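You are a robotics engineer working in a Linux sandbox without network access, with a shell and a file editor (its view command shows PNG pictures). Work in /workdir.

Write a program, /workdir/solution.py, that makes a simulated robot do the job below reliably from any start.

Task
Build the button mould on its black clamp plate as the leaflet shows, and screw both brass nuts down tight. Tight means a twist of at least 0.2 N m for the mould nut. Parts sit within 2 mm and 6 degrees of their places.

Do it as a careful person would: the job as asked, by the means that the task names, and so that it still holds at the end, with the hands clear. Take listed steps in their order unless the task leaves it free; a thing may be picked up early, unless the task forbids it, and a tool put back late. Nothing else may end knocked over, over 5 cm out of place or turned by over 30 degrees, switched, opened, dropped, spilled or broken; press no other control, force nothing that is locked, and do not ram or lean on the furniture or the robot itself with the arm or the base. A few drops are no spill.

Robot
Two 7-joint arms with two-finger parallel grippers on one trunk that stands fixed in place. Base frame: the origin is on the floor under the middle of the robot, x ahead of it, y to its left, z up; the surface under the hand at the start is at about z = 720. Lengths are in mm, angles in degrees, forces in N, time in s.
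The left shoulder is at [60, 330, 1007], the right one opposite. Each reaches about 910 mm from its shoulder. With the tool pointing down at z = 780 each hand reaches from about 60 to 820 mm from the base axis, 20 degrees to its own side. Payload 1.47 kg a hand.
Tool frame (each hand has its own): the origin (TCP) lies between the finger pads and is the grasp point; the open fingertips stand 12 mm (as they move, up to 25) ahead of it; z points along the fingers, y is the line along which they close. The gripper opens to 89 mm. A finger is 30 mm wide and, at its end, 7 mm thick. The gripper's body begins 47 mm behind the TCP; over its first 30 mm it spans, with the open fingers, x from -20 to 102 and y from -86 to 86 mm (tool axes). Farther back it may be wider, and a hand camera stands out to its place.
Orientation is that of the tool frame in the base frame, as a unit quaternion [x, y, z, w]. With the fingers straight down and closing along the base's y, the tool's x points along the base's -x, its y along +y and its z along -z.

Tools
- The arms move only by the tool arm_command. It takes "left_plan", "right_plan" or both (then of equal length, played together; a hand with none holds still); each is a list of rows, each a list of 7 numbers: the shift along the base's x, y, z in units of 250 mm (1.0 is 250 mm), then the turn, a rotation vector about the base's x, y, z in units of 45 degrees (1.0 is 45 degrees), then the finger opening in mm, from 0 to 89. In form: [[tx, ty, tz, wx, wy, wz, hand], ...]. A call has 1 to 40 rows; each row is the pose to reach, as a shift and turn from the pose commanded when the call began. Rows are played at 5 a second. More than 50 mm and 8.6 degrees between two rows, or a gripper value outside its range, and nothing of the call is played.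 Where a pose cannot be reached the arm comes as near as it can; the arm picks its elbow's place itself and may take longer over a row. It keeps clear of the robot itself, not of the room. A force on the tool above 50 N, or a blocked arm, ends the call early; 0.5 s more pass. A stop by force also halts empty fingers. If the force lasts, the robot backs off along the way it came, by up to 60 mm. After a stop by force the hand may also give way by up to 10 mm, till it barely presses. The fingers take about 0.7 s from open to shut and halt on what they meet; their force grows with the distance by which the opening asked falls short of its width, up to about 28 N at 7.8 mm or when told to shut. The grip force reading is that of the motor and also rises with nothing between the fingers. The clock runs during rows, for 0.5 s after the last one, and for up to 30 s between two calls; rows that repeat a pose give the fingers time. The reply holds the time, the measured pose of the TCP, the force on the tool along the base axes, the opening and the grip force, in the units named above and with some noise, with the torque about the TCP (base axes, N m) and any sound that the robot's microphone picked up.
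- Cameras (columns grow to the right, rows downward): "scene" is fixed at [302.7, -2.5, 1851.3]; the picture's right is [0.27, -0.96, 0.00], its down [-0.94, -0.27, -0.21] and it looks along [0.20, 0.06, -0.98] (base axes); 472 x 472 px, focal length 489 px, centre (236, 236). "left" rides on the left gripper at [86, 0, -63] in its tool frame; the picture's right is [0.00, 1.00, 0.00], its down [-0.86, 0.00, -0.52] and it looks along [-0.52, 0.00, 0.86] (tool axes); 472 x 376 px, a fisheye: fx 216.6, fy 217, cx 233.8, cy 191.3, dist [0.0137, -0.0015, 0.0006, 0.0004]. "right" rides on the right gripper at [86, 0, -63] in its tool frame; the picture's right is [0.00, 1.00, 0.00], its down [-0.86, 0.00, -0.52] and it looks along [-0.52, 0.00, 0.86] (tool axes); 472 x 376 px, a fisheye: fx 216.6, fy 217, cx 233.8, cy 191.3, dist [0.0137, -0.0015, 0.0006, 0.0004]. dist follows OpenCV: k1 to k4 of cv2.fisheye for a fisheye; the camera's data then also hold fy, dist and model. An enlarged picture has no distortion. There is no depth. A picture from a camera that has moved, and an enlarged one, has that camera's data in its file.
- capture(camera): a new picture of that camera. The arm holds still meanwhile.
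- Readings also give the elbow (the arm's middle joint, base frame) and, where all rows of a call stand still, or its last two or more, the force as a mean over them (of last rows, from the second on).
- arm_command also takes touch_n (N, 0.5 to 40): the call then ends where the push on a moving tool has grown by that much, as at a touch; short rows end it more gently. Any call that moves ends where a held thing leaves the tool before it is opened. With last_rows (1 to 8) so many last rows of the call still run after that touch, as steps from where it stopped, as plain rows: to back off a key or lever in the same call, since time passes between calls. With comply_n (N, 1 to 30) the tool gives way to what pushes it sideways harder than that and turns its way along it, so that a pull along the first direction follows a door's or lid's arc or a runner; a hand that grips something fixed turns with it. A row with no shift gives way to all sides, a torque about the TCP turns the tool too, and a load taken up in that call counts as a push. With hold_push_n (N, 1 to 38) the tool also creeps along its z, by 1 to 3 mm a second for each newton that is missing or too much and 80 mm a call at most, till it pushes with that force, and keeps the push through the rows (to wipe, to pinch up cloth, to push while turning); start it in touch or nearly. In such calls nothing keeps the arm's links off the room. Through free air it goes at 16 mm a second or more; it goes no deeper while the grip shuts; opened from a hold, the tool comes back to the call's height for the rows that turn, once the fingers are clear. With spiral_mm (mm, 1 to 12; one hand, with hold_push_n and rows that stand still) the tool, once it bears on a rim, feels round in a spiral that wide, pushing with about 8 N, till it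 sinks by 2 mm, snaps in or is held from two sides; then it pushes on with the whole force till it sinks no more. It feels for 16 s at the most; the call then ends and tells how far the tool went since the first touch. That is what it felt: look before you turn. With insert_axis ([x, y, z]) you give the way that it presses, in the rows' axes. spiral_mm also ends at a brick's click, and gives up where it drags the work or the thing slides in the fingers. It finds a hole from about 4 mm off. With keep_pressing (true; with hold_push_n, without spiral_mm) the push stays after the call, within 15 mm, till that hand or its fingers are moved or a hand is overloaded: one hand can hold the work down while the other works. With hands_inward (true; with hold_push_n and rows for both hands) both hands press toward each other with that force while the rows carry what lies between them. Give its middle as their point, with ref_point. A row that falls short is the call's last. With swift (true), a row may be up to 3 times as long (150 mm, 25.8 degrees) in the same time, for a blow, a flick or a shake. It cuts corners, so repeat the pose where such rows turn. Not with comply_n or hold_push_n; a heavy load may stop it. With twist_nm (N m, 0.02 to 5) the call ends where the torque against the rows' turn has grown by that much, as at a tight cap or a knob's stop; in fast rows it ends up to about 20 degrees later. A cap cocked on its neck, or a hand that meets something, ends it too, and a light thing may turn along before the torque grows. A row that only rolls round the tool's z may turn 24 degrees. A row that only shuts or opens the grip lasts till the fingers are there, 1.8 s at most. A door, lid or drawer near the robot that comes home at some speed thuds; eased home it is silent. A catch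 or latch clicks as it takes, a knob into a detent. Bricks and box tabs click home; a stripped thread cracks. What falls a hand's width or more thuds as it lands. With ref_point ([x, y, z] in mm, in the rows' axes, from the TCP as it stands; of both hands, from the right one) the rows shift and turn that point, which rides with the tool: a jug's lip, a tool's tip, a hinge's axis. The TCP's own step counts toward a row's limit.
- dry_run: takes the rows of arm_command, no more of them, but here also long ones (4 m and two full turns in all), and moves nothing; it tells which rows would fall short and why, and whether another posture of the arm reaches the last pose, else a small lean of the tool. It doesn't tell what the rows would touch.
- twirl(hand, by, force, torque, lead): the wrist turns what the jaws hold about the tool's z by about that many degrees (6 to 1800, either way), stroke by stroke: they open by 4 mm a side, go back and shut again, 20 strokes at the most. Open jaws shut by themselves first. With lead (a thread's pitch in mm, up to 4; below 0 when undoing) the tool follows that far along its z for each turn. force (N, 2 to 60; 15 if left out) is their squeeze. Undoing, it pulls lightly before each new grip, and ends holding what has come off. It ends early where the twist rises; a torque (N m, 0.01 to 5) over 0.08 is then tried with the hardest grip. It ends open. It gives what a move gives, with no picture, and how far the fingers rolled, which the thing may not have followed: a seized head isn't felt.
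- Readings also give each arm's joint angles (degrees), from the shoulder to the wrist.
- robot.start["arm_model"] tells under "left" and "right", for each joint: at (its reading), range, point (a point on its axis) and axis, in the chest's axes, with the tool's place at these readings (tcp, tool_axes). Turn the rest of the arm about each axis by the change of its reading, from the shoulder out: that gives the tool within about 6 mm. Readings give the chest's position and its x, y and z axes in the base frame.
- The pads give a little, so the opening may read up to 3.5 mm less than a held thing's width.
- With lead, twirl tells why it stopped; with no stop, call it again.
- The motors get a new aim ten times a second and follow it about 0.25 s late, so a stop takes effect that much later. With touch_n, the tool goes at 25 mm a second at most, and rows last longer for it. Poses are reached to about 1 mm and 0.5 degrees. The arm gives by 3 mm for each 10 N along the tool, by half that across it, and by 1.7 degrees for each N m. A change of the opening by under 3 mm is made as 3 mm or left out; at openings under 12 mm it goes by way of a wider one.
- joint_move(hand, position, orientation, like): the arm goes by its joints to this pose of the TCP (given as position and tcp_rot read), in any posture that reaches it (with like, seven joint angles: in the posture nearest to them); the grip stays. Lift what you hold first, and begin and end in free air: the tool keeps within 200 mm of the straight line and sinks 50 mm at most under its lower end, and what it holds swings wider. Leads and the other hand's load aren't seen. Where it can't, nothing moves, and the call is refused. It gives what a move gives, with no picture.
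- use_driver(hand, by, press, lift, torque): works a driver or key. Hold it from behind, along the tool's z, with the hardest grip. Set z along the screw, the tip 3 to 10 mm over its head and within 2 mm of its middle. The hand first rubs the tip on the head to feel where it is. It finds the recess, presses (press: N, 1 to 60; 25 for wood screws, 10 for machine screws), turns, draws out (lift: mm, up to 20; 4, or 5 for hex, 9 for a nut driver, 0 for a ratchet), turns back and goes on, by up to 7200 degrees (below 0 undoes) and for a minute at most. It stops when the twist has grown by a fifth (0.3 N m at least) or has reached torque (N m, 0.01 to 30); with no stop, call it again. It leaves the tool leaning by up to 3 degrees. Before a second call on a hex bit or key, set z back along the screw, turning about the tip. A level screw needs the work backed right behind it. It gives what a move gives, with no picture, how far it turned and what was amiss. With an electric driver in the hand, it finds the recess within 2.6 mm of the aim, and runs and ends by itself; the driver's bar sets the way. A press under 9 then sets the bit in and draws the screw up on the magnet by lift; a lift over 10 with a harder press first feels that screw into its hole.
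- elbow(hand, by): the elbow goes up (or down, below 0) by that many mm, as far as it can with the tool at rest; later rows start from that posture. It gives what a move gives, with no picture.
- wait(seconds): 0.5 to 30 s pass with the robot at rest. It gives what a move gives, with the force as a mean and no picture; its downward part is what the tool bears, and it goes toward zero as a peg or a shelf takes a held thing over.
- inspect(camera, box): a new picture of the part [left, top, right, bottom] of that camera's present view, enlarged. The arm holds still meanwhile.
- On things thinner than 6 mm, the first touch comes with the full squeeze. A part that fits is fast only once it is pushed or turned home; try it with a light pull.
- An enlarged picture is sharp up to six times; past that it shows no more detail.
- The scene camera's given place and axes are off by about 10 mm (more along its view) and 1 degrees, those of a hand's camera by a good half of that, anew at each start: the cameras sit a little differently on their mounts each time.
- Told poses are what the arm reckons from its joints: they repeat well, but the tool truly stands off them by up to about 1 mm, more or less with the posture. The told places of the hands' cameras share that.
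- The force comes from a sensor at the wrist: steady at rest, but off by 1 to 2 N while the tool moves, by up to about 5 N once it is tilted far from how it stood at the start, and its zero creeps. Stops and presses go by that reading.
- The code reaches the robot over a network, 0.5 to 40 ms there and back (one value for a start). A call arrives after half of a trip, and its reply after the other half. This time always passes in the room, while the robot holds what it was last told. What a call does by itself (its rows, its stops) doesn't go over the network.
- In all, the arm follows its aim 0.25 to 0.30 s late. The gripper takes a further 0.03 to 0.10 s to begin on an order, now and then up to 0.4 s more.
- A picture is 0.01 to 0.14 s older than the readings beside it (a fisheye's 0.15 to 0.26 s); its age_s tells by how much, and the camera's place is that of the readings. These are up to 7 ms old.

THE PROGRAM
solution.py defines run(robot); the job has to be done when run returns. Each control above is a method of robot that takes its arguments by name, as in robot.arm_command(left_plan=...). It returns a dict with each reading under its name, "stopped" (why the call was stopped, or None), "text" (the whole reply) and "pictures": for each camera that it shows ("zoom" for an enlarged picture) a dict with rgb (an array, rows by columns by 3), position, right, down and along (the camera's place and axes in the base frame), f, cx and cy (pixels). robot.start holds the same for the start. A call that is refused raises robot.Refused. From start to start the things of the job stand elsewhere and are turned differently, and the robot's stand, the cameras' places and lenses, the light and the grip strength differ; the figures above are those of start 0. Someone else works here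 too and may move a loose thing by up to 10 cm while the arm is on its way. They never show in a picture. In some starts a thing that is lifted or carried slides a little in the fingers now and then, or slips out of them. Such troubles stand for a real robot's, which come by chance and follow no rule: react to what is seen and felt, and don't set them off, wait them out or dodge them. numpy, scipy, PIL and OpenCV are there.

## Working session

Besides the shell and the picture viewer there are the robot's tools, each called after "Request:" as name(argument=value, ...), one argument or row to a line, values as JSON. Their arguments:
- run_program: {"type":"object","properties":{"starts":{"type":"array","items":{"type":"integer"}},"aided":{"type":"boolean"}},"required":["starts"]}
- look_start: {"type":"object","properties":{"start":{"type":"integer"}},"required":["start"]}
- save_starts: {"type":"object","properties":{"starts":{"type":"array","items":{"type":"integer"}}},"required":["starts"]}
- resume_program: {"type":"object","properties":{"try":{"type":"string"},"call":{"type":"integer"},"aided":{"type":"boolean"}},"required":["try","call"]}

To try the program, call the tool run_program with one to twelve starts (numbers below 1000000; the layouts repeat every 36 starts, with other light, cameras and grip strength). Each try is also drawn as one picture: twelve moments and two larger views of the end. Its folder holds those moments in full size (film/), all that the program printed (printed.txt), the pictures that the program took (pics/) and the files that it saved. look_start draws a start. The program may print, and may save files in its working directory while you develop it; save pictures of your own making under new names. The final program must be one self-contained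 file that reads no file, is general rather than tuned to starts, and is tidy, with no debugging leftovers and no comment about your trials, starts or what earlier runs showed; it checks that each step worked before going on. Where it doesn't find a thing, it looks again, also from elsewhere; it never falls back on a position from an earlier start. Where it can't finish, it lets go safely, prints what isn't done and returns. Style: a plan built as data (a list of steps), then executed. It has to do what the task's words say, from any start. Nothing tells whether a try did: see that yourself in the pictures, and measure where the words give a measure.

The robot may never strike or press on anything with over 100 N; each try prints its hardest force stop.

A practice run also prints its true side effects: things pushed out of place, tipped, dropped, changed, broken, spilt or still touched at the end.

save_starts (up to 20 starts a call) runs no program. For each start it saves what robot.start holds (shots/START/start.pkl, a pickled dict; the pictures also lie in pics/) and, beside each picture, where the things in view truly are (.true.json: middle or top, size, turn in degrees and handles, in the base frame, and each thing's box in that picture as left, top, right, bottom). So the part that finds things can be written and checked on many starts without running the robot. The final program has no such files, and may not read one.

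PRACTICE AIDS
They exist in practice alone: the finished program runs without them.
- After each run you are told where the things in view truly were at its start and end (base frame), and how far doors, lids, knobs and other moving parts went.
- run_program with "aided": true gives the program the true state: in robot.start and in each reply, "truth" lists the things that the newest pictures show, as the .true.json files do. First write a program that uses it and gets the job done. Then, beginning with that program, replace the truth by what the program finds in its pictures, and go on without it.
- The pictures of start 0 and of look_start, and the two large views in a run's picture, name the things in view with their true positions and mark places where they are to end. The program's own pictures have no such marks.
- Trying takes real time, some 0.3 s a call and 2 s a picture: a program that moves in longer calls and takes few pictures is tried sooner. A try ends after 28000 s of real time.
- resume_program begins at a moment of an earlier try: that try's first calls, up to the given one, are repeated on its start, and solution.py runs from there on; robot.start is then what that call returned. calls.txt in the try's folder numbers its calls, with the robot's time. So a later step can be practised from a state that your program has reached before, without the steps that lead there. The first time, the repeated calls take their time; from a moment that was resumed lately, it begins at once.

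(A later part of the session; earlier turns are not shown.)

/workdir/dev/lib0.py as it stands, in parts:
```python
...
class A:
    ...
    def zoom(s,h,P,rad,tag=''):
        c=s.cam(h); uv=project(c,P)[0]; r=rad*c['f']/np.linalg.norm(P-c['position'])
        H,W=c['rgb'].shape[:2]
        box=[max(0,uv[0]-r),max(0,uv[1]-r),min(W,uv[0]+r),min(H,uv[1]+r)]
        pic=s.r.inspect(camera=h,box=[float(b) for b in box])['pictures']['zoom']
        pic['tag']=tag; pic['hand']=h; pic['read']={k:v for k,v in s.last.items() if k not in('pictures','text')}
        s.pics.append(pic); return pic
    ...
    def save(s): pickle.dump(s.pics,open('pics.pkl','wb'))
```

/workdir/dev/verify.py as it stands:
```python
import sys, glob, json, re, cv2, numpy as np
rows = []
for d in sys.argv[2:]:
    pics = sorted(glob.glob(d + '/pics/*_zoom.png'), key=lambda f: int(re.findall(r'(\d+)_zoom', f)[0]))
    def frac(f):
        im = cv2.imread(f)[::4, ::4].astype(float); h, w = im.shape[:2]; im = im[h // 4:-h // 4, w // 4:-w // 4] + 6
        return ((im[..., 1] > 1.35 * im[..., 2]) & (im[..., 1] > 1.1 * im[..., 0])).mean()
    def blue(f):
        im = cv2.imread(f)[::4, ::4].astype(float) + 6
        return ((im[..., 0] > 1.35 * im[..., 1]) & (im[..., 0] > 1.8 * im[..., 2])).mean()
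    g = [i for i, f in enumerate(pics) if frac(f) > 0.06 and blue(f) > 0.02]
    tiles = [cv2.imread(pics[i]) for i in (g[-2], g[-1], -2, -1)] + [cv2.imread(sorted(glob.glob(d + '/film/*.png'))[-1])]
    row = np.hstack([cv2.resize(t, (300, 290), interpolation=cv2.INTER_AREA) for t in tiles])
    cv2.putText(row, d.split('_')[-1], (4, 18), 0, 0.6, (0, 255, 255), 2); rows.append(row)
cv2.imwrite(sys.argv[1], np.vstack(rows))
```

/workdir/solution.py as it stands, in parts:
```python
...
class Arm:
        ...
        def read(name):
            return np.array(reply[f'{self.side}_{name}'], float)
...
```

Request:
run_program(
  starts=[100,101,102,103,104,105],
  aided=false,
)

```text
start 100: the program ran to its end; ended at 4426 s after 698 calls; force stops 0; side effects: none; picture: runs/046_start100/film.png
truly, at the start (base frame, mm): ejector plate middle [549.0, -117.0, 725.0], turned -77.0 degrees; retainer plate middle [477.0, 398.0, 725.0], turned -165.0 degrees; core plate middle [741.0, 368.0, 729.0], turned -101.0 degrees; cavity plate middle [680.0, -268.0, 731.0], turned -86.0 degrees; riser block middle [758.0, 185.0, 738.0], turned 121.0 degrees; ejector pin middle [785.0, 32.0, 754.0], turned -90.0 degrees; return spring middle [475.0, -229.0, 728.0], turned 170.0 degrees; core insert middle [744.0, -61.0, 730.0], turned 24.0 degrees; guide pillar middle [722.0, -142.0, 738.0], turned -65.0 degrees; riser block middle [600.0, 135.0, 738.0], turned -78.0 degrees; ejector pin middle [785.0, -16.0, 754.0], turned -90.0 degrees; return spring middle [665.0, 195.0, 728.0], turned 132.0 degrees; core insert middle [505.0, -341.0, 730.0], turned -169.0 degrees; guide pillar middle [731.0, 58.0, 738.0], turned -157.0 degrees; sprue bush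 middle [566.0, -308.0, 737.0], turned 92.0 degrees; locating ring middle [824.0, -283.0, 725.0], turned -32.0 degrees
truly, at the end (base frame, mm): ejector plate middle [660.0, -50.0, 739.0], turned -90.0 degrees; retainer plate middle [660.0, -50.0, 749.0], turned 90.0 degrees; core plate middle [660.0, -49.0, 779.0], turned 90.0 degrees; cavity plate middle [660.0, -50.0, 799.0], turned -90.0 degrees; riser block middle [660.0, -113.0, 752.0], turned 90.0 degrees; ejector pin middle [661.0, -66.0, 770.0], turned -76.0 degrees; return spring middle [661.0, -12.0, 762.0], turned -115.0 degrees; core insert middle [661.0, -66.0, 790.0], turned 69.0 degrees; guide pillar middle [644.0, -1.0, 792.0], turned -57.0 degrees; riser block middle [660.0, 13.0, 752.0], turned -90.0 degrees; ejector pin middle [661.0, -33.0, 770.0], turned -89.0 degrees; return spring middle [660.0, -88.0, 762.0], turned 57.0 degrees; core insert middle [661.0, -32.0, 790.0], turned -108.0 degrees; guide pillar middle [676.0, -99.0, 792.0], turned -124.0 degrees; sprue bush middle [660.0, -50.0, 805.0], turned 122.0 degrees; locating ring middle [661.0, -49.0, 815.0], turned -3.0 degrees
Trouble with the core plate: the core plate has moved.
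Trouble with the mould nut: the left hand did not get there (stopped in row 11 (left hand): the held thing left the tool; the commanded pose is now the measured one).
Trouble with the mould nut: the nut does not get tight.
Trouble with the mould nut: the nut does not get tight.
Trouble with the mould nut: the nut does not get tight.
Trouble with the mould nut: the nut does not get tight.
Trouble with the mould nut: the nut does not get tight.
Trouble with the mould nut: the nut does not get tight.
Trouble with the mould nut: the nut does not get tight.
Trouble with the mould nut: the nut does not get tight.
Giving up: the mould nut could not be fitted.
Not done: the mould nut at (63, 0, 90) on the clamp plate.
Not done: the mould nut at (-63, 0, 90) on the clamp plate.

start 101: the program ran to its end; ended at 1227 s after 555 calls; force stops 0; side effects: none; picture: runs/046_start101/film.png
truly, at the start (base frame, mm): ejector plate middle [534.0, -68.0, 725.0], turned -6.0 degrees; retainer plate middle [467.0, 305.0, 725.0], turned 8.0 degrees; core plate middle [678.0, 351.0, 729.0], turned 120.0 degrees; cavity plate middle [601.0, -314.0, 731.0], turned 81.0 degrees; riser block middle [590.0, 208.0, 738.0], turned 159.0 degrees; ejector pin middle [785.0, 82.0, 754.0], turned -90.0 degrees; return spring middle [680.0, 241.0, 728.0], turned -162.0 degrees; core insert middle [525.0, -300.0, 730.0], turned 33.0 degrees; guide pillar middle [772.0, 232.0, 738.0], turned -30.0 degrees; riser block middle [682.0, 159.0, 738.0], turned 99.0 degrees; ejector pin middle [785.0, 34.0, 754.0], turned -90.0 degrees; return spring middle [736.0, 79.0, 728.0], turned -3.0 degrees; core insert middle [529.0, -153.0, 730.0], turned 127.0 degrees; guide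 pillar middle [748.0, 153.0, 738.0], turned -45.0 degrees; sprue bush middle [816.0, -238.0, 737.0], turned 124.0 degrees; locating ring middle [686.0, -193.0, 725.0], turned 85.0 degrees
truly, at the end (base frame, mm): ejector plate middle [660.0, 0.0, 739.0], turned -90.0 degrees; retainer plate middle [660.0, 0.0, 749.0], turned -90.0 degrees; core plate middle [660.0, 0.0, 779.0], turned 90.0 degrees; cavity plate middle [660.0, 0.0, 799.0], turned 90.0 degrees; riser block middle [660.0, 63.0, 752.0], turned 90.0 degrees; ejector pin middle [661.0, 17.0, 770.0], turned -75.0 degrees; return spring middle [661.0, 38.0, 762.0], turned 93.0 degrees; core insert middle [661.0, -16.0, 790.0], turned 108.0 degrees; guide pillar middle [677.0, -49.0, 792.0], turned 15.0 degrees; riser block middle [660.0, -63.0, 752.0], turned 90.0 degrees; ejector pin middle [661.0, -17.0, 770.0], turned -75.0 degrees; return spring middle [661.0, -38.0, 762.0], turned -78.0 degrees; core insert middle [661.0, 17.0, 790.0], turned 116.0 degrees; guide pillar middle [644.0, 49.0, 792.0], turned -15.0 degrees; sprue bush middle [660.0, 0.0, 805.0], turned 154.0 degrees; locating ring middle [661.0, 1.0, 815.0], turned 100.0 degrees
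Trouble with the core insert: the core insert has moved.
The mould is built and both nuts are tight.

start 102: the program ran to its end; ended at 1537 s after 713 calls; force stops 0; side effects: none; picture: runs/046_start102/film.png
truly, at the start (base frame, mm): ejector plate middle [764.0, 461.0, 725.0], turned 178.0 degrees; retainer plate middle [516.0, 525.0, 725.0], turned -119.0 degrees; core plate middle [638.0, 291.0, 729.0], turned 20.0 degrees; cavity plate middle [662.0, -165.0, 731.0], turned -1.0 degrees; riser block middle [491.0, 375.0, 738.0], turned 173.0 degrees; return spring middle [531.0, 279.0, 728.0], turned -151.0 degrees; core insert middle [410.0, 235.0, 730.0], turned 145.0 degrees; guide pillar middle [761.0, 262.0, 738.0], turned -10.0 degrees; riser block middle [789.0, 371.0, 738.0], turned 65.0 degrees; ejector pin middle [785.0, 134.0, 754.0], turned -90.0 degrees; core insert middle [747.0, 146.0, 730.0], turned 30.0 degrees; guide pillar middle [586.0, -80.0, 738.0], turned -13.0 degrees; sprue bush middle [607.0, 5.0, 737.0], turned -166.0 degrees; locating ring middle [540.0, 14.0, 725.0], turned 51.0 degrees; mould nut middle [518.0, -67.0, 727.0], turned 85.0 degrees; mould nut middle [686.0, -95.0, 727.0], turned 28.0 degrees
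truly, at the end (base frame, mm): ejector plate middle [660.0, 100.0, 739.0], turned 90.0 degrees; retainer plate middle [660.0, 100.0, 749.0], turned 90.0 degrees; core plate middle [660.0, 100.0, 779.0], turned -90.0 degrees; cavity plate middle [660.0, 100.0, 799.0], turned 90.0 degrees; riser block middle [660.0, 163.0, 752.0], turned 91.0 degrees; return spring middle [661.0, 138.0, 762.0], turned 104.0 degrees; core insert middle [661.0, 117.0, 790.0], turned 101.0 degrees; riser block middle [659.0, 37.0, 752.0], turned -90.0 degrees; ejector pin middle [660.0, 117.0, 770.0], turned -75.0 degrees; core insert middle [660.0, 82.0, 790.0], turned -60.0 degrees; guide pillar middle [676.0, 51.0, 792.0], turned 3.0 degrees; sprue bush middle [660.0, 99.0, 805.0], turned 178.0 degrees; locating ring middle [661.0, 99.0, 815.0], turned 66.0 degrees; mould nut middle [660.0, 163.0, 816.0], turned 82.0 degrees; mould nut middle [660.0, 37.0, 816.0], turned 26.0 degrees
Trouble with the ejector plate: the ejector plate is not in the fingers as it should be.
Trouble with the core insert: the left hand did not get there (stopped in row 1 (left hand): the held thing left the tool; the commanded pose is now the measured one).
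The mould is built and both nuts are tight.

start 103: the program ran to its end; ended at 1991 s after 905 calls; force stops 0; side effects: none; picture: runs/046_start103/film.png
truly, at the start (base frame, mm): ejector plate middle [527.0, 266.0, 725.0], turned -47.0 degrees; retainer plate middle [675.0, 321.0, 725.0], turned 20.0 degrees; core plate middle [468.0, 10.0, 729.0], turned -106.0 degrees; cavity plate middle [550.0, -275.0, 731.0], turned -97.0 degrees; riser block middle [596.0, 132.0, 738.0], turned -17.0 degrees; ejector pin middle [735.0, 32.0, 754.0], turned -90.0 degrees; return spring middle [675.0, -197.0, 728.0], turned -28.0 degrees; core insert middle [643.0, -241.0, 730.0], turned 79.0 degrees; guide pillar middle [538.0, 38.0, 738.0], turned -79.0 degrees; riser block middle [666.0, 93.0, 738.0], turned -44.0 degrees; ejector pin middle [735.0, -16.0, 754.0], turned -90.0 degrees; return spring middle [710.0, 167.0, 728.0], turned -86.0 degrees; core insert middle [626.0, -344.0, 730.0], turned 49.0 degrees; guide pillar middle [489.0, -141.0, 738.0], turned -110.0 degrees; sprue bush middle [404.0, -234.0, 737.0], turned 119.0 degrees; locating ring middle [819.0, -334.0, 725.0], turned 136.0 degrees
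truly, at the end (base frame, mm): ejector plate middle [610.0, -50.0, 739.0], turned -90.0 degrees; retainer plate middle [610.0, -50.0, 749.0], turned -90.0 degrees; core plate middle [610.0, -49.0, 779.0], turned -90.0 degrees; cavity plate middle [550.0, -275.0, 731.0], turned -97.0 degrees; riser block middle [610.0, 13.0, 752.0], turned -89.0 degrees; ejector pin middle [610.0, -33.0, 770.0], turned -89.0 degrees; return spring middle [611.0, -88.0, 762.0], turned 46.0 degrees; core insert middle [611.0, -66.0, 790.0], turned 140.0 degrees; guide pillar middle [572.0, -61.0, 739.0], turned -23.0 degrees; riser block middle [610.0, -113.0, 752.0], turned -90.0 degrees; ejector pin middle [610.0, -66.0, 770.0], turned 161.0 degrees; return spring middle [611.0, -12.0, 762.0], turned -163.0 degrees; core insert middle [611.0, -32.0, 790.0], turned 109.0 degrees; guide pillar middle [594.0, 0.0, 792.0], turned -125.0 degrees; sprue bush middle [404.0, -234.0, 737.0], turned 119.0 degrees; locating ring middle [819.0, -334.0, 725.0], turned 136.0 degrees
Trouble with the ejector pin: the right hand did not get there (stopped in row 7 (right hand): the held thing left the tool; the commanded pose is now the measured one).
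Trouble with the riser block: the riser block is not where it was.
Trouble with the guide pillar: the right hand did not get there (stopped in row 8 (right hand): the held thing left the tool; the commanded pose is now the measured one).
Trouble with the guide pillar: no hand can get at the fallen guide pillar.
Trouble with the guide pillar: no guide pillar was found.
Trouble with the guide pillar: no hand can get at the fallen guide pillar.
Trouble with the guide pillar: no hand can get at the fallen guide pillar.
Trouble with the guide pillar: no guide pillar was found.
Trouble with the guide pillar: no hand can get at the fallen guide pillar.
Trouble with the guide pillar: no hand can get at the fallen guide pillar.
Trouble with the guide pillar: no hand can get at the guide pillar.
Giving up: the guide pillar could not be fitted.
Not done: the guide pillar at (-49, -16, 54) on the clamp plate.
Not done: the cavity plate at (0, 0, 68) on the clamp plate.
Not done: the sprue bush at (0, 0, 68) on the clamp plate.
Not done: the locating ring at (0, 0, 90) on the clamp plate.
Not done: the mould nut at (63, 0, 90) on the clamp plate.
Not done: the mould nut at (-63, 0, 90) on the clamp plate.

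start 104: the program ran to its end; ended at 1209 s after 557 calls; force stops 0; side effects: none; picture: runs/046_start104/film.png
truly, at the start (base frame, mm): ejector plate middle [504.0, 196.0, 725.0], turned 169.0 degrees; retainer plate middle [380.0, 411.0, 725.0], turned 62.0 degrees; core plate middle [628.0, 308.0, 729.0], turned 4.0 degrees; cavity plate middle [545.0, -226.0, 731.0], turned 75.0 degrees; riser block middle [667.0, 159.0, 738.0], turned 0.0 degrees; ejector pin middle [735.0, 82.0, 754.0], turned -90.0 degrees; return spring middle [671.0, -132.0, 728.0], turned 129.0 degrees; core insert middle [761.0, 189.0, 730.0], turned 42.0 degrees; guide pillar middle [711.0, -95.0, 738.0], turned 85.0 degrees; riser block middle [856.0, 244.0, 738.0], turned -38.0 degrees; ejector pin middle [735.0, 34.0, 754.0], turned -90.0 degrees; return spring middle [365.0, -217.0, 728.0], turned 149.0 degrees; core insert middle [662.0, -306.0, 730.0], turned 143.0 degrees; guide pillar middle [509.0, 94.0, 738.0], turned 166.0 degrees; sprue bush middle [710.0, -1.0, 737.0], turned -177.0 degrees; locating ring middle [766.0, -322.0, 725.0], turned -40.0 degrees
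truly, at the end (base frame, mm): ejector plate middle [610.0, 0.0, 739.0], turned 90.0 degrees; retainer plate middle [610.0, 0.0, 749.0], turned -90.0 degrees; core plate middle [610.0, 0.0, 779.0], turned -90.0 degrees; cavity plate middle [610.0, 0.0, 799.0], turned 90.0 degrees; riser block middle [610.0, 63.0, 752.0], turned -90.0 degrees; ejector pin middle [610.0, 17.0, 770.0], turned -75.0 degrees; core insert middle [611.0, -17.0, 790.0], turned -4.0 degrees; guide pillar middle [627.0, -48.0, 792.0], turned 39.0 degrees; riser block middle [610.0, -63.0, 752.0], turned -90.0 degrees; ejector pin middle [611.0, -17.0, 770.0], turned -120.0 degrees; return spring middle [610.0, -38.0, 762.0], turned 119.0 degrees; core insert middle [610.0, 18.0, 790.0], turned -158.0 degrees; guide pillar middle [595.0, 50.0, 792.0], turned 136.0 degrees; sprue bush middle [611.0, 0.0, 805.0], turned -178.0 degrees; locating ring middle [611.0, 1.0, 815.0], turned -10.0 degrees; mould nut middle [610.0, -63.0, 816.0], turned -31.0 degrees
The mould is built and both nuts are tight.

start 105: the program ran to its end; ended at 1228 s after 555 calls; force stops 0; side effects: none; picture: runs/046_start105/film.png
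truly, at the start (base frame, mm): ejector plate middle [384.0, -275.0, 725.0], turned -102.0 degrees; retainer plate middle [544.0, 288.0, 725.0], turned -12.0 degrees; core plate middle [597.0, 57.0, 729.0], turned 110.0 degrees; cavity plate middle [659.0, -502.0, 731.0], turned -154.0 degrees; riser block middle [451.0, 176.0, 738.0], turned 28.0 degrees; ejector pin middle [735.0, -118.0, 754.0], turned -90.0 degrees; return spring middle [702.0, 14.0, 728.0], turned -179.0 degrees; core insert middle [558.0, -393.0, 730.0], turned 158.0 degrees; guide pillar middle [748.0, 115.0, 738.0], turned -140.0 degrees; riser block middle [342.0, -159.0, 738.0], turned -145.0 degrees; ejector pin middle [735.0, -166.0, 754.0], turned -90.0 degrees; return spring middle [511.0, -185.0, 728.0], turned 95.0 degrees; core insert middle [770.0, -169.0, 730.0], turned 26.0 degrees; guide pillar middle [761.0, -413.0, 738.0], turned -177.0 degrees; sprue bush middle [672.0, -358.0, 737.0], turned -37.0 degrees; locating ring middle [473.0, -383.0, 725.0], turned -33.0 degrees
truly, at the end (base frame, mm): ejector plate middle [611.0, -199.0, 739.0], turned -90.0 degrees; retainer plate middle [610.0, -200.0, 749.0], turned -90.0 degrees; core plate middle [610.0, -200.0, 779.0], turned 90.0 degrees; cavity plate middle [610.0, -200.0, 799.0], turned -90.0 degrees; riser block middle [610.0, -262.0, 752.0], turned 90.0 degrees; return spring middle [610.0, -238.0, 762.0], turned 61.0 degrees; core insert middle [610.0, -182.0, 790.0], turned -142.0 degrees; guide pillar middle [626.0, -249.0, 792.0], turned -125.0 degrees; riser block middle [610.0, -136.0, 752.0], turned -90.0 degrees; return spring middle [610.0, -161.0, 762.0], turned 139.0 degrees; guide pillar middle [594.0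, -151.0, 792.0], turned -163.0 degrees; sprue bush middle [610.0, -200.0, 805.0], turned -22.0 degrees; locating ring middle [610.0, -200.0, 815.0], turned -18.0 degrees; mould nut middle [610.0, -137.0, 816.0], turned 151.0 degrees; mould nut middle [610.0, -263.0, 816.0], turned -16.0 degrees
Trouble with the retainer plate: the retainer plate has moved.
The mould is built and both nuts are tight.
```

```bash
cd /workdir && ls -la --time-style=full-iso runs/046_start10*/calls.txt && grep -n -E "twirl|joint_move" runs/046_start100/calls.txt | cut -c1-330 | head -14; ls runs/046_start100/pics | tail -3
```

```text
-rw-r--r-- 1 agent agent 15373 1970-01-01 00:00:00.000000000 +0000 runs/046_start100/calls.txt
-rw-r--r-- 1 agent agent 12323 1970-01-01 00:00:00.000000000 +0000 runs/046_start101/calls.txt
-rw-r--r-- 1 agent agent 16061 1970-01-01 00:00:00.000000000 +0000 runs/046_start102/calls.txt
-rw-r--r-- 1 agent agent 20023 1970-01-01 00:00:00.000000000 +0000 runs/046_start103/calls.txt
-rw-r--r-- 1 agent agent 12411 1970-01-01 00:00:00.000000000 +0000 runs/046_start104/calls.txt
-rw-r--r-- 1 agent agent 12306 1970-01-01 00:00:00.000000000 +0000 runs/046_start105/calls.txt
502:502 941.8 s twirl
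503:503 1001.1 s twirl
504:504 1060.8 s twirl
505:505 1120.5 s twirl
506:506 1179.8 s twirl
507:507 1239.3 s twirl
508:508 1299.1 s twirl
529:529 1384.2 s twirl
530:530 1444.4 s twirl
531:531 1504.7 s twirl
532:532 1564.3 s twirl
533:533 1623.9 s twirl
534:534 1683.5 s twirl
535:535 1743.4 s twirl
755_zoom.png
758_zoom.json
758_zoom.png
```

View /workdir/runs/046_start100/film.png

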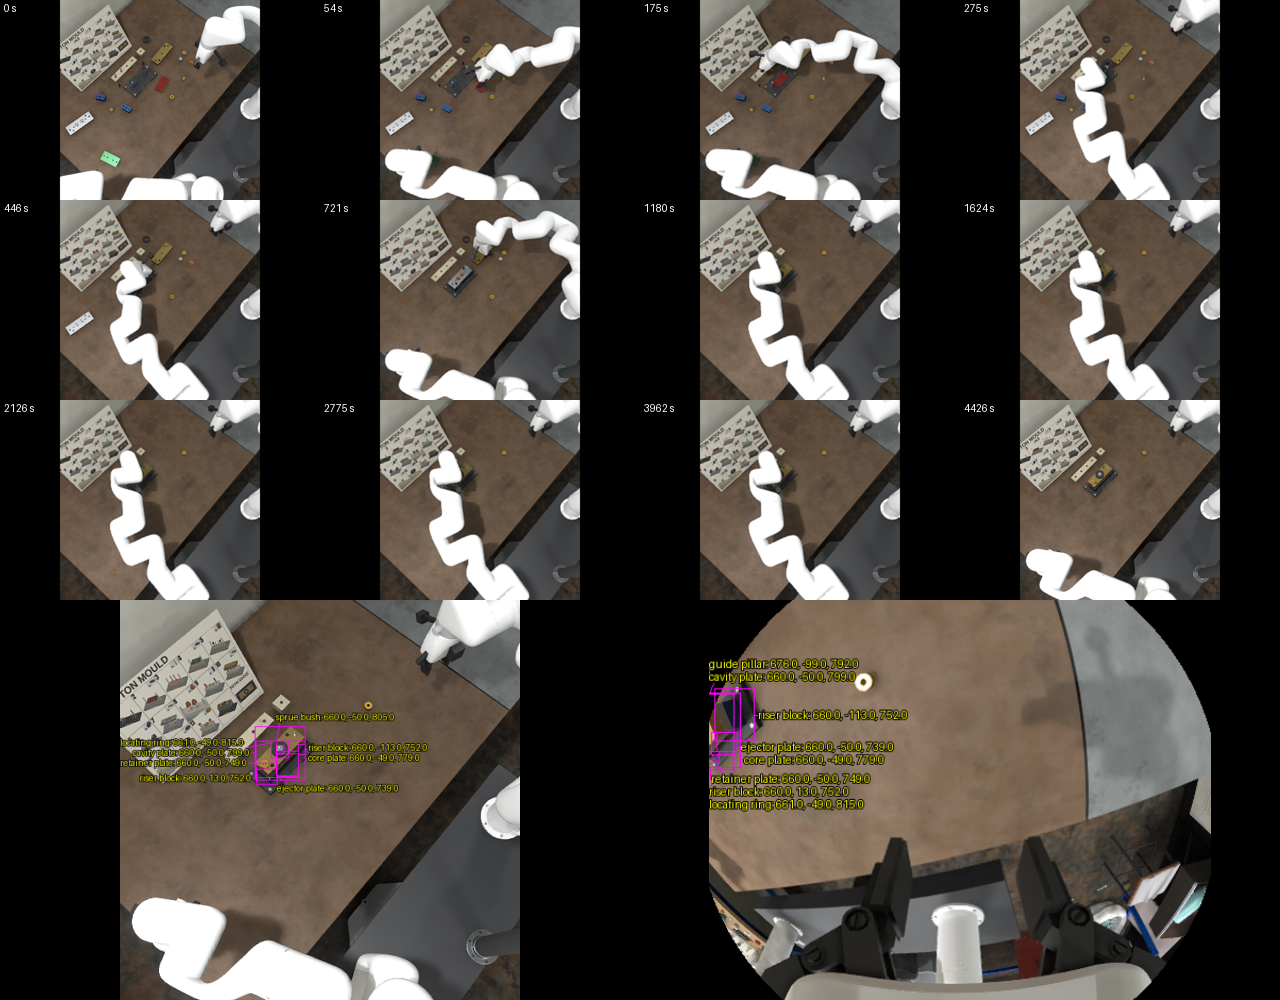

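View /workdir/runs/046_start103/film.png

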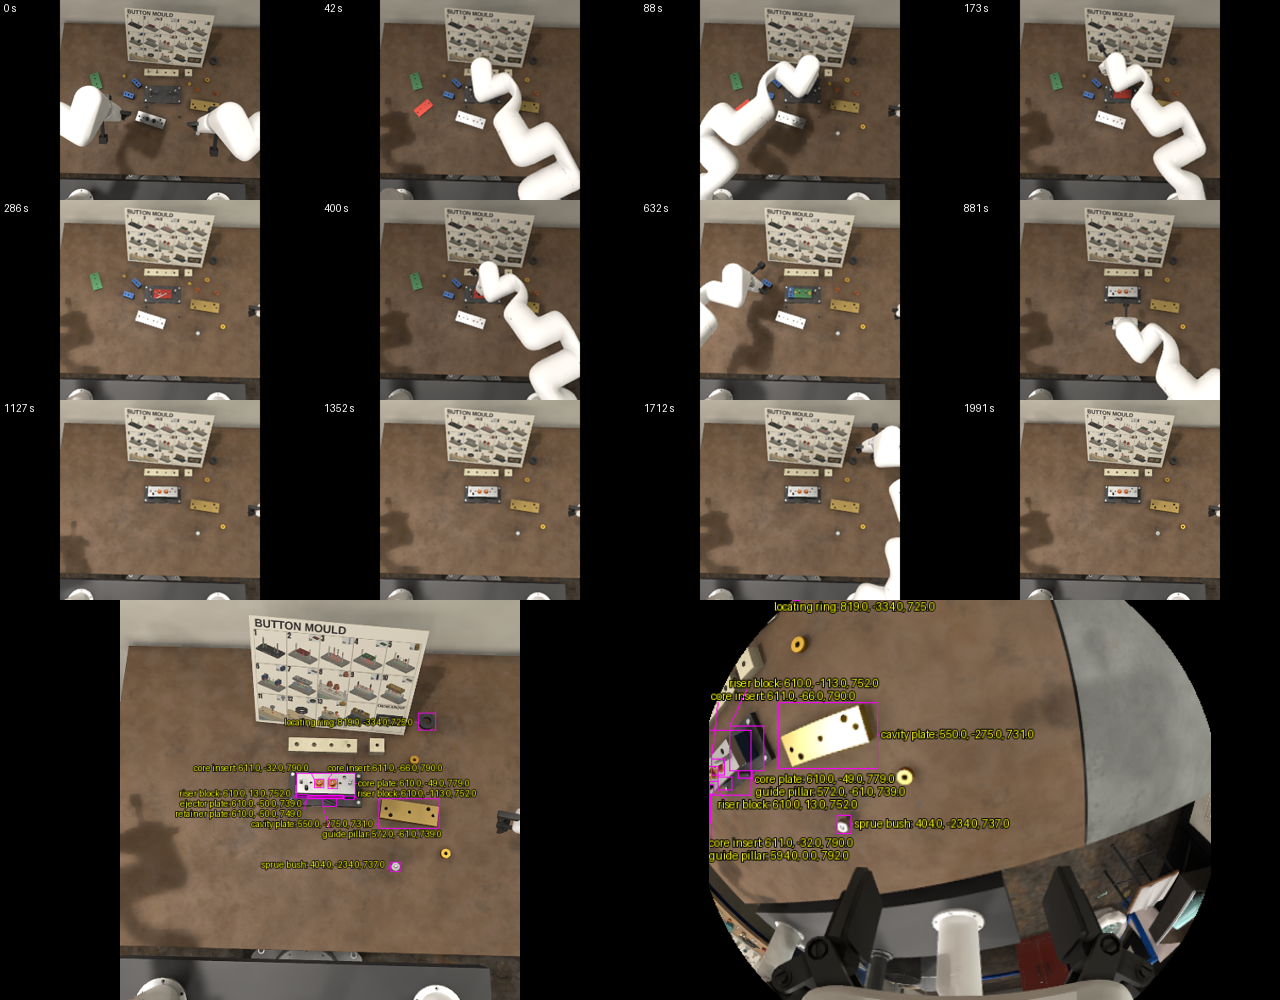

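```bash
cd /workdir && timeout 40 python - <<'E'
import glob,os
from PIL import Image, ImageDraw
d='runs/046_start100/pics/'
fs=sorted(glob.glob(d+'*zoom.png'))
print(len(fs),[os.path.basename(f)[:3] for f in fs[-110:]])
L=open('runs/046_start100/calls.txt').read().splitlines()
print('\n'.join(L[478:530]))
E
md5sum solution.py /tmp/final_v3.py
```

```text
264 ['422', '425', '428', '431', '433', '435', '438', '442', '445', '448', '451', '454', '456', '458', '461', '464', '468', '471', '474', '477', '479', '481', '484', '487', '490', '494', '497', '500', '502', '505', '508', '511', '517', '519', '521', '522', '523', '524', '527', '529', '531', '533', '536', '539', '542', '545', '548', '566', '568', '570', '571', '572', '573', '575', '578', '581', '597', '599', '601', '602', '603', '604', '606', '609', '612', '627', '629', '631', '632', '633', '634', '636', '639', '642', '656', '658', '660', '661', '662', '663', '665', '668', '671', '685', '687', '689', '690', '691', '692', '694', '697', '700', '714', '716', '718', '719', '720', '721', '723', '726', '729', '743', '745', '747', '748', '749', '750', '752', '755', '758']
479 847.7 s arm_command
480 847.7 s inspect
481 849.7 s arm_command
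482 849.7 s inspect
483 851.7 s arm_command
484 851.7 s inspect
485 856.6 s arm_command
486 856.6 s inspect
487 858.5 s arm_command
488 863.9 s arm_command
489 863.9 s inspect
490 866.3 s arm_command
491 867.5 s arm_command
492 867.5 s inspect
493 868.9 s arm_command
494 871.0 s arm_command
495 871.0 s inspect
496 873.2 s arm_command
497 874.8 s arm_command
498 874.8 s inspect
499 876.0 s arm_command
500 880.0 s arm_command
501 880.0 s inspect
502 941.8 s twirl
503 1001.1 s twirl
504 1060.8 s twirl
505 1120.5 s twirl
506 1179.8 s twirl
507 1239.3 s twirl
508 1299.1 s twirl
509 1300.0 s arm_command
510 1305.0 s arm_command
511 1306.1 s arm_command
512 1307.4 s arm_command
513 1307.4 s inspect
514 1309.2 s arm_command
515 1309.2 s inspect
516 1311.2 s arm_command
517 1311.2 s inspect
518 1311.2 s inspect
519 1311.3 s inspect
520 1311.3 s inspect
521 1314.5 s arm_command
522 1314.5 s inspect
523 1317.1 s arm_command
524 1318.8 s arm_command
525 1318.8 s inspect
526 1321.3 s arm_command
527 1322.8 s arm_command
528 1322.8 s inspect
529 1384.2 s twirl
530 1444.4 s twirl
02ad3753e9265d1106ca90ebba98817f  solution.py
02ad3753e9265d1106ca90ebba98817f  /tmp/final_v3.py
```

```bash
cd /workdir && timeout 40 python - <<'E'
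import glob,os
from PIL import Image, ImageDraw
a=['runs/046_start100/pics/%s_zoom.png'%n for n in ('536','545','548','566','568','578','745','755')]
b=sorted(glob.glob('runs/046_start103/pics/*zoom.png'))[-4:]
W=330
m=Image.new('RGB',(4*W,3*W))
for i,f in enumerate(a+b):
    im=Image.open(f).convert('RGB'); im.thumbnail((W,W)); ImageDraw.Draw(im).text((3,3),f[14:17]+' '+os.path.basename(f)[:4],fill=(255,255,0))
    m.paste(im,((i%4)*W,(i//4)*W))
m.save('/tmp/fail46.png')
E
```

```text
(no output)
```

View /tmp/fail46.png

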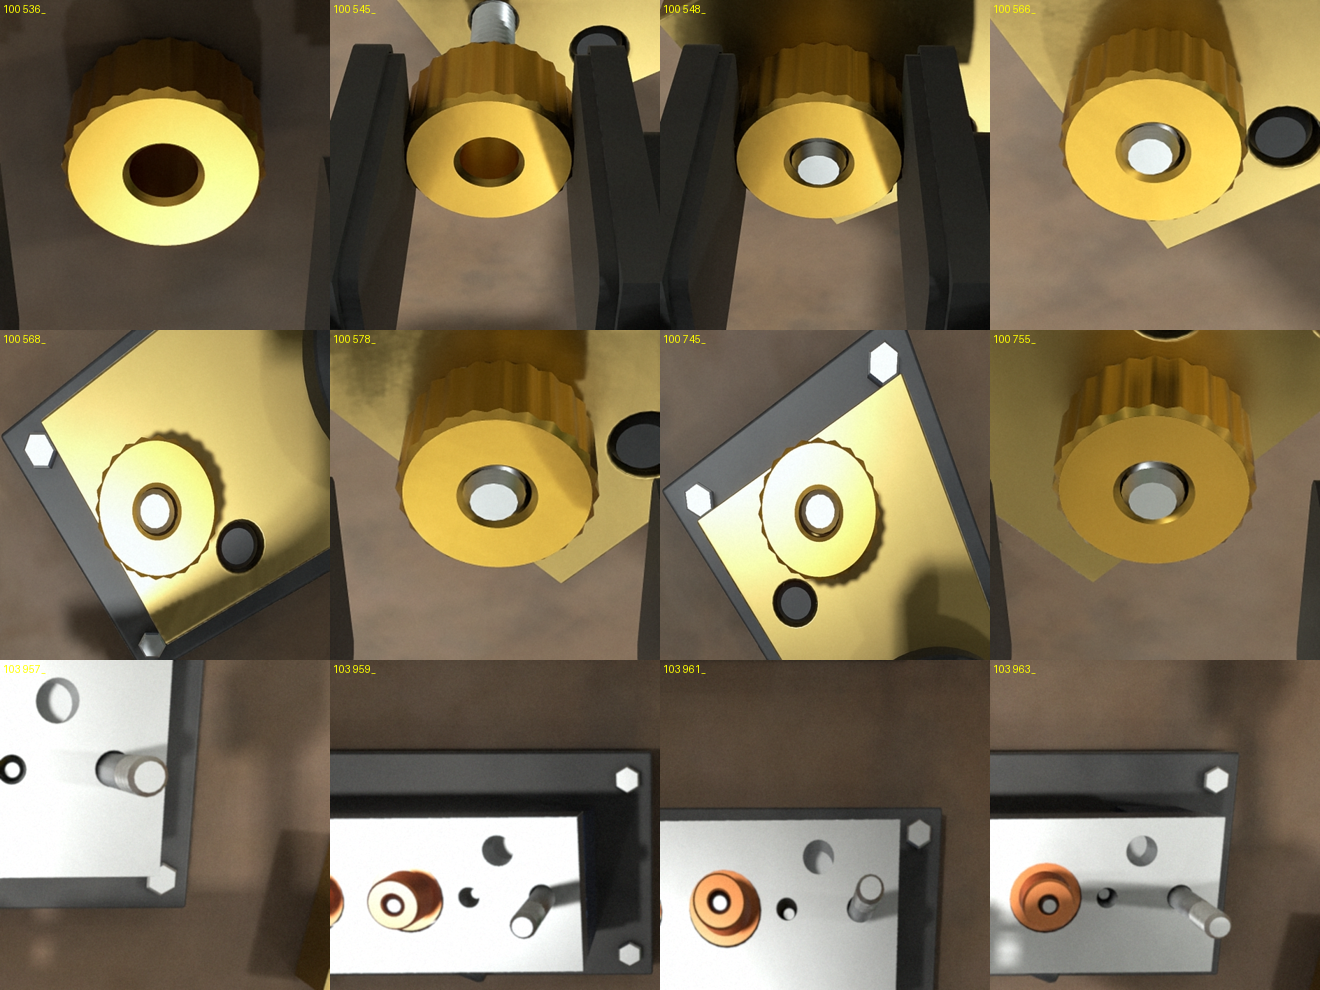

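```bash
cd /workdir && timeout 60 python dev/verify.py /tmp/ver46.png runs/046_start101 runs/046_start102 runs/046_start104 runs/046_start105; md5sum solution.py
```

```text
02ad3753e9265d1106ca90ebba98817f  solution.py
```

View /tmp/ver46.png

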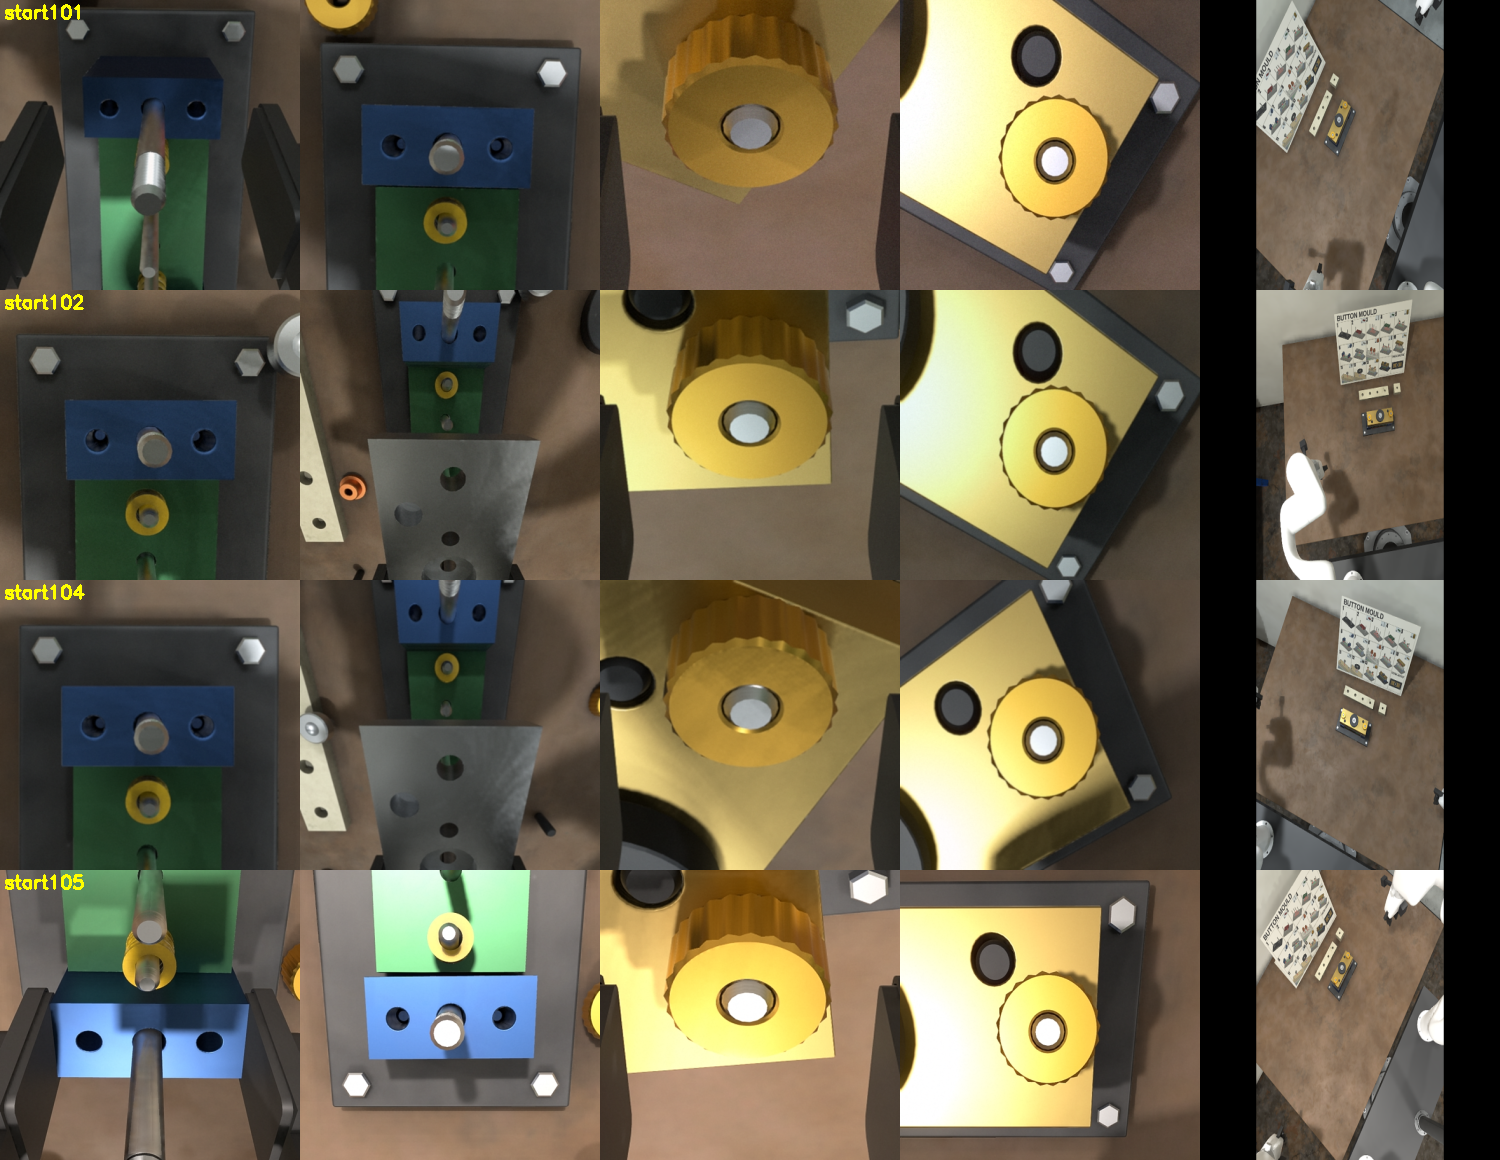

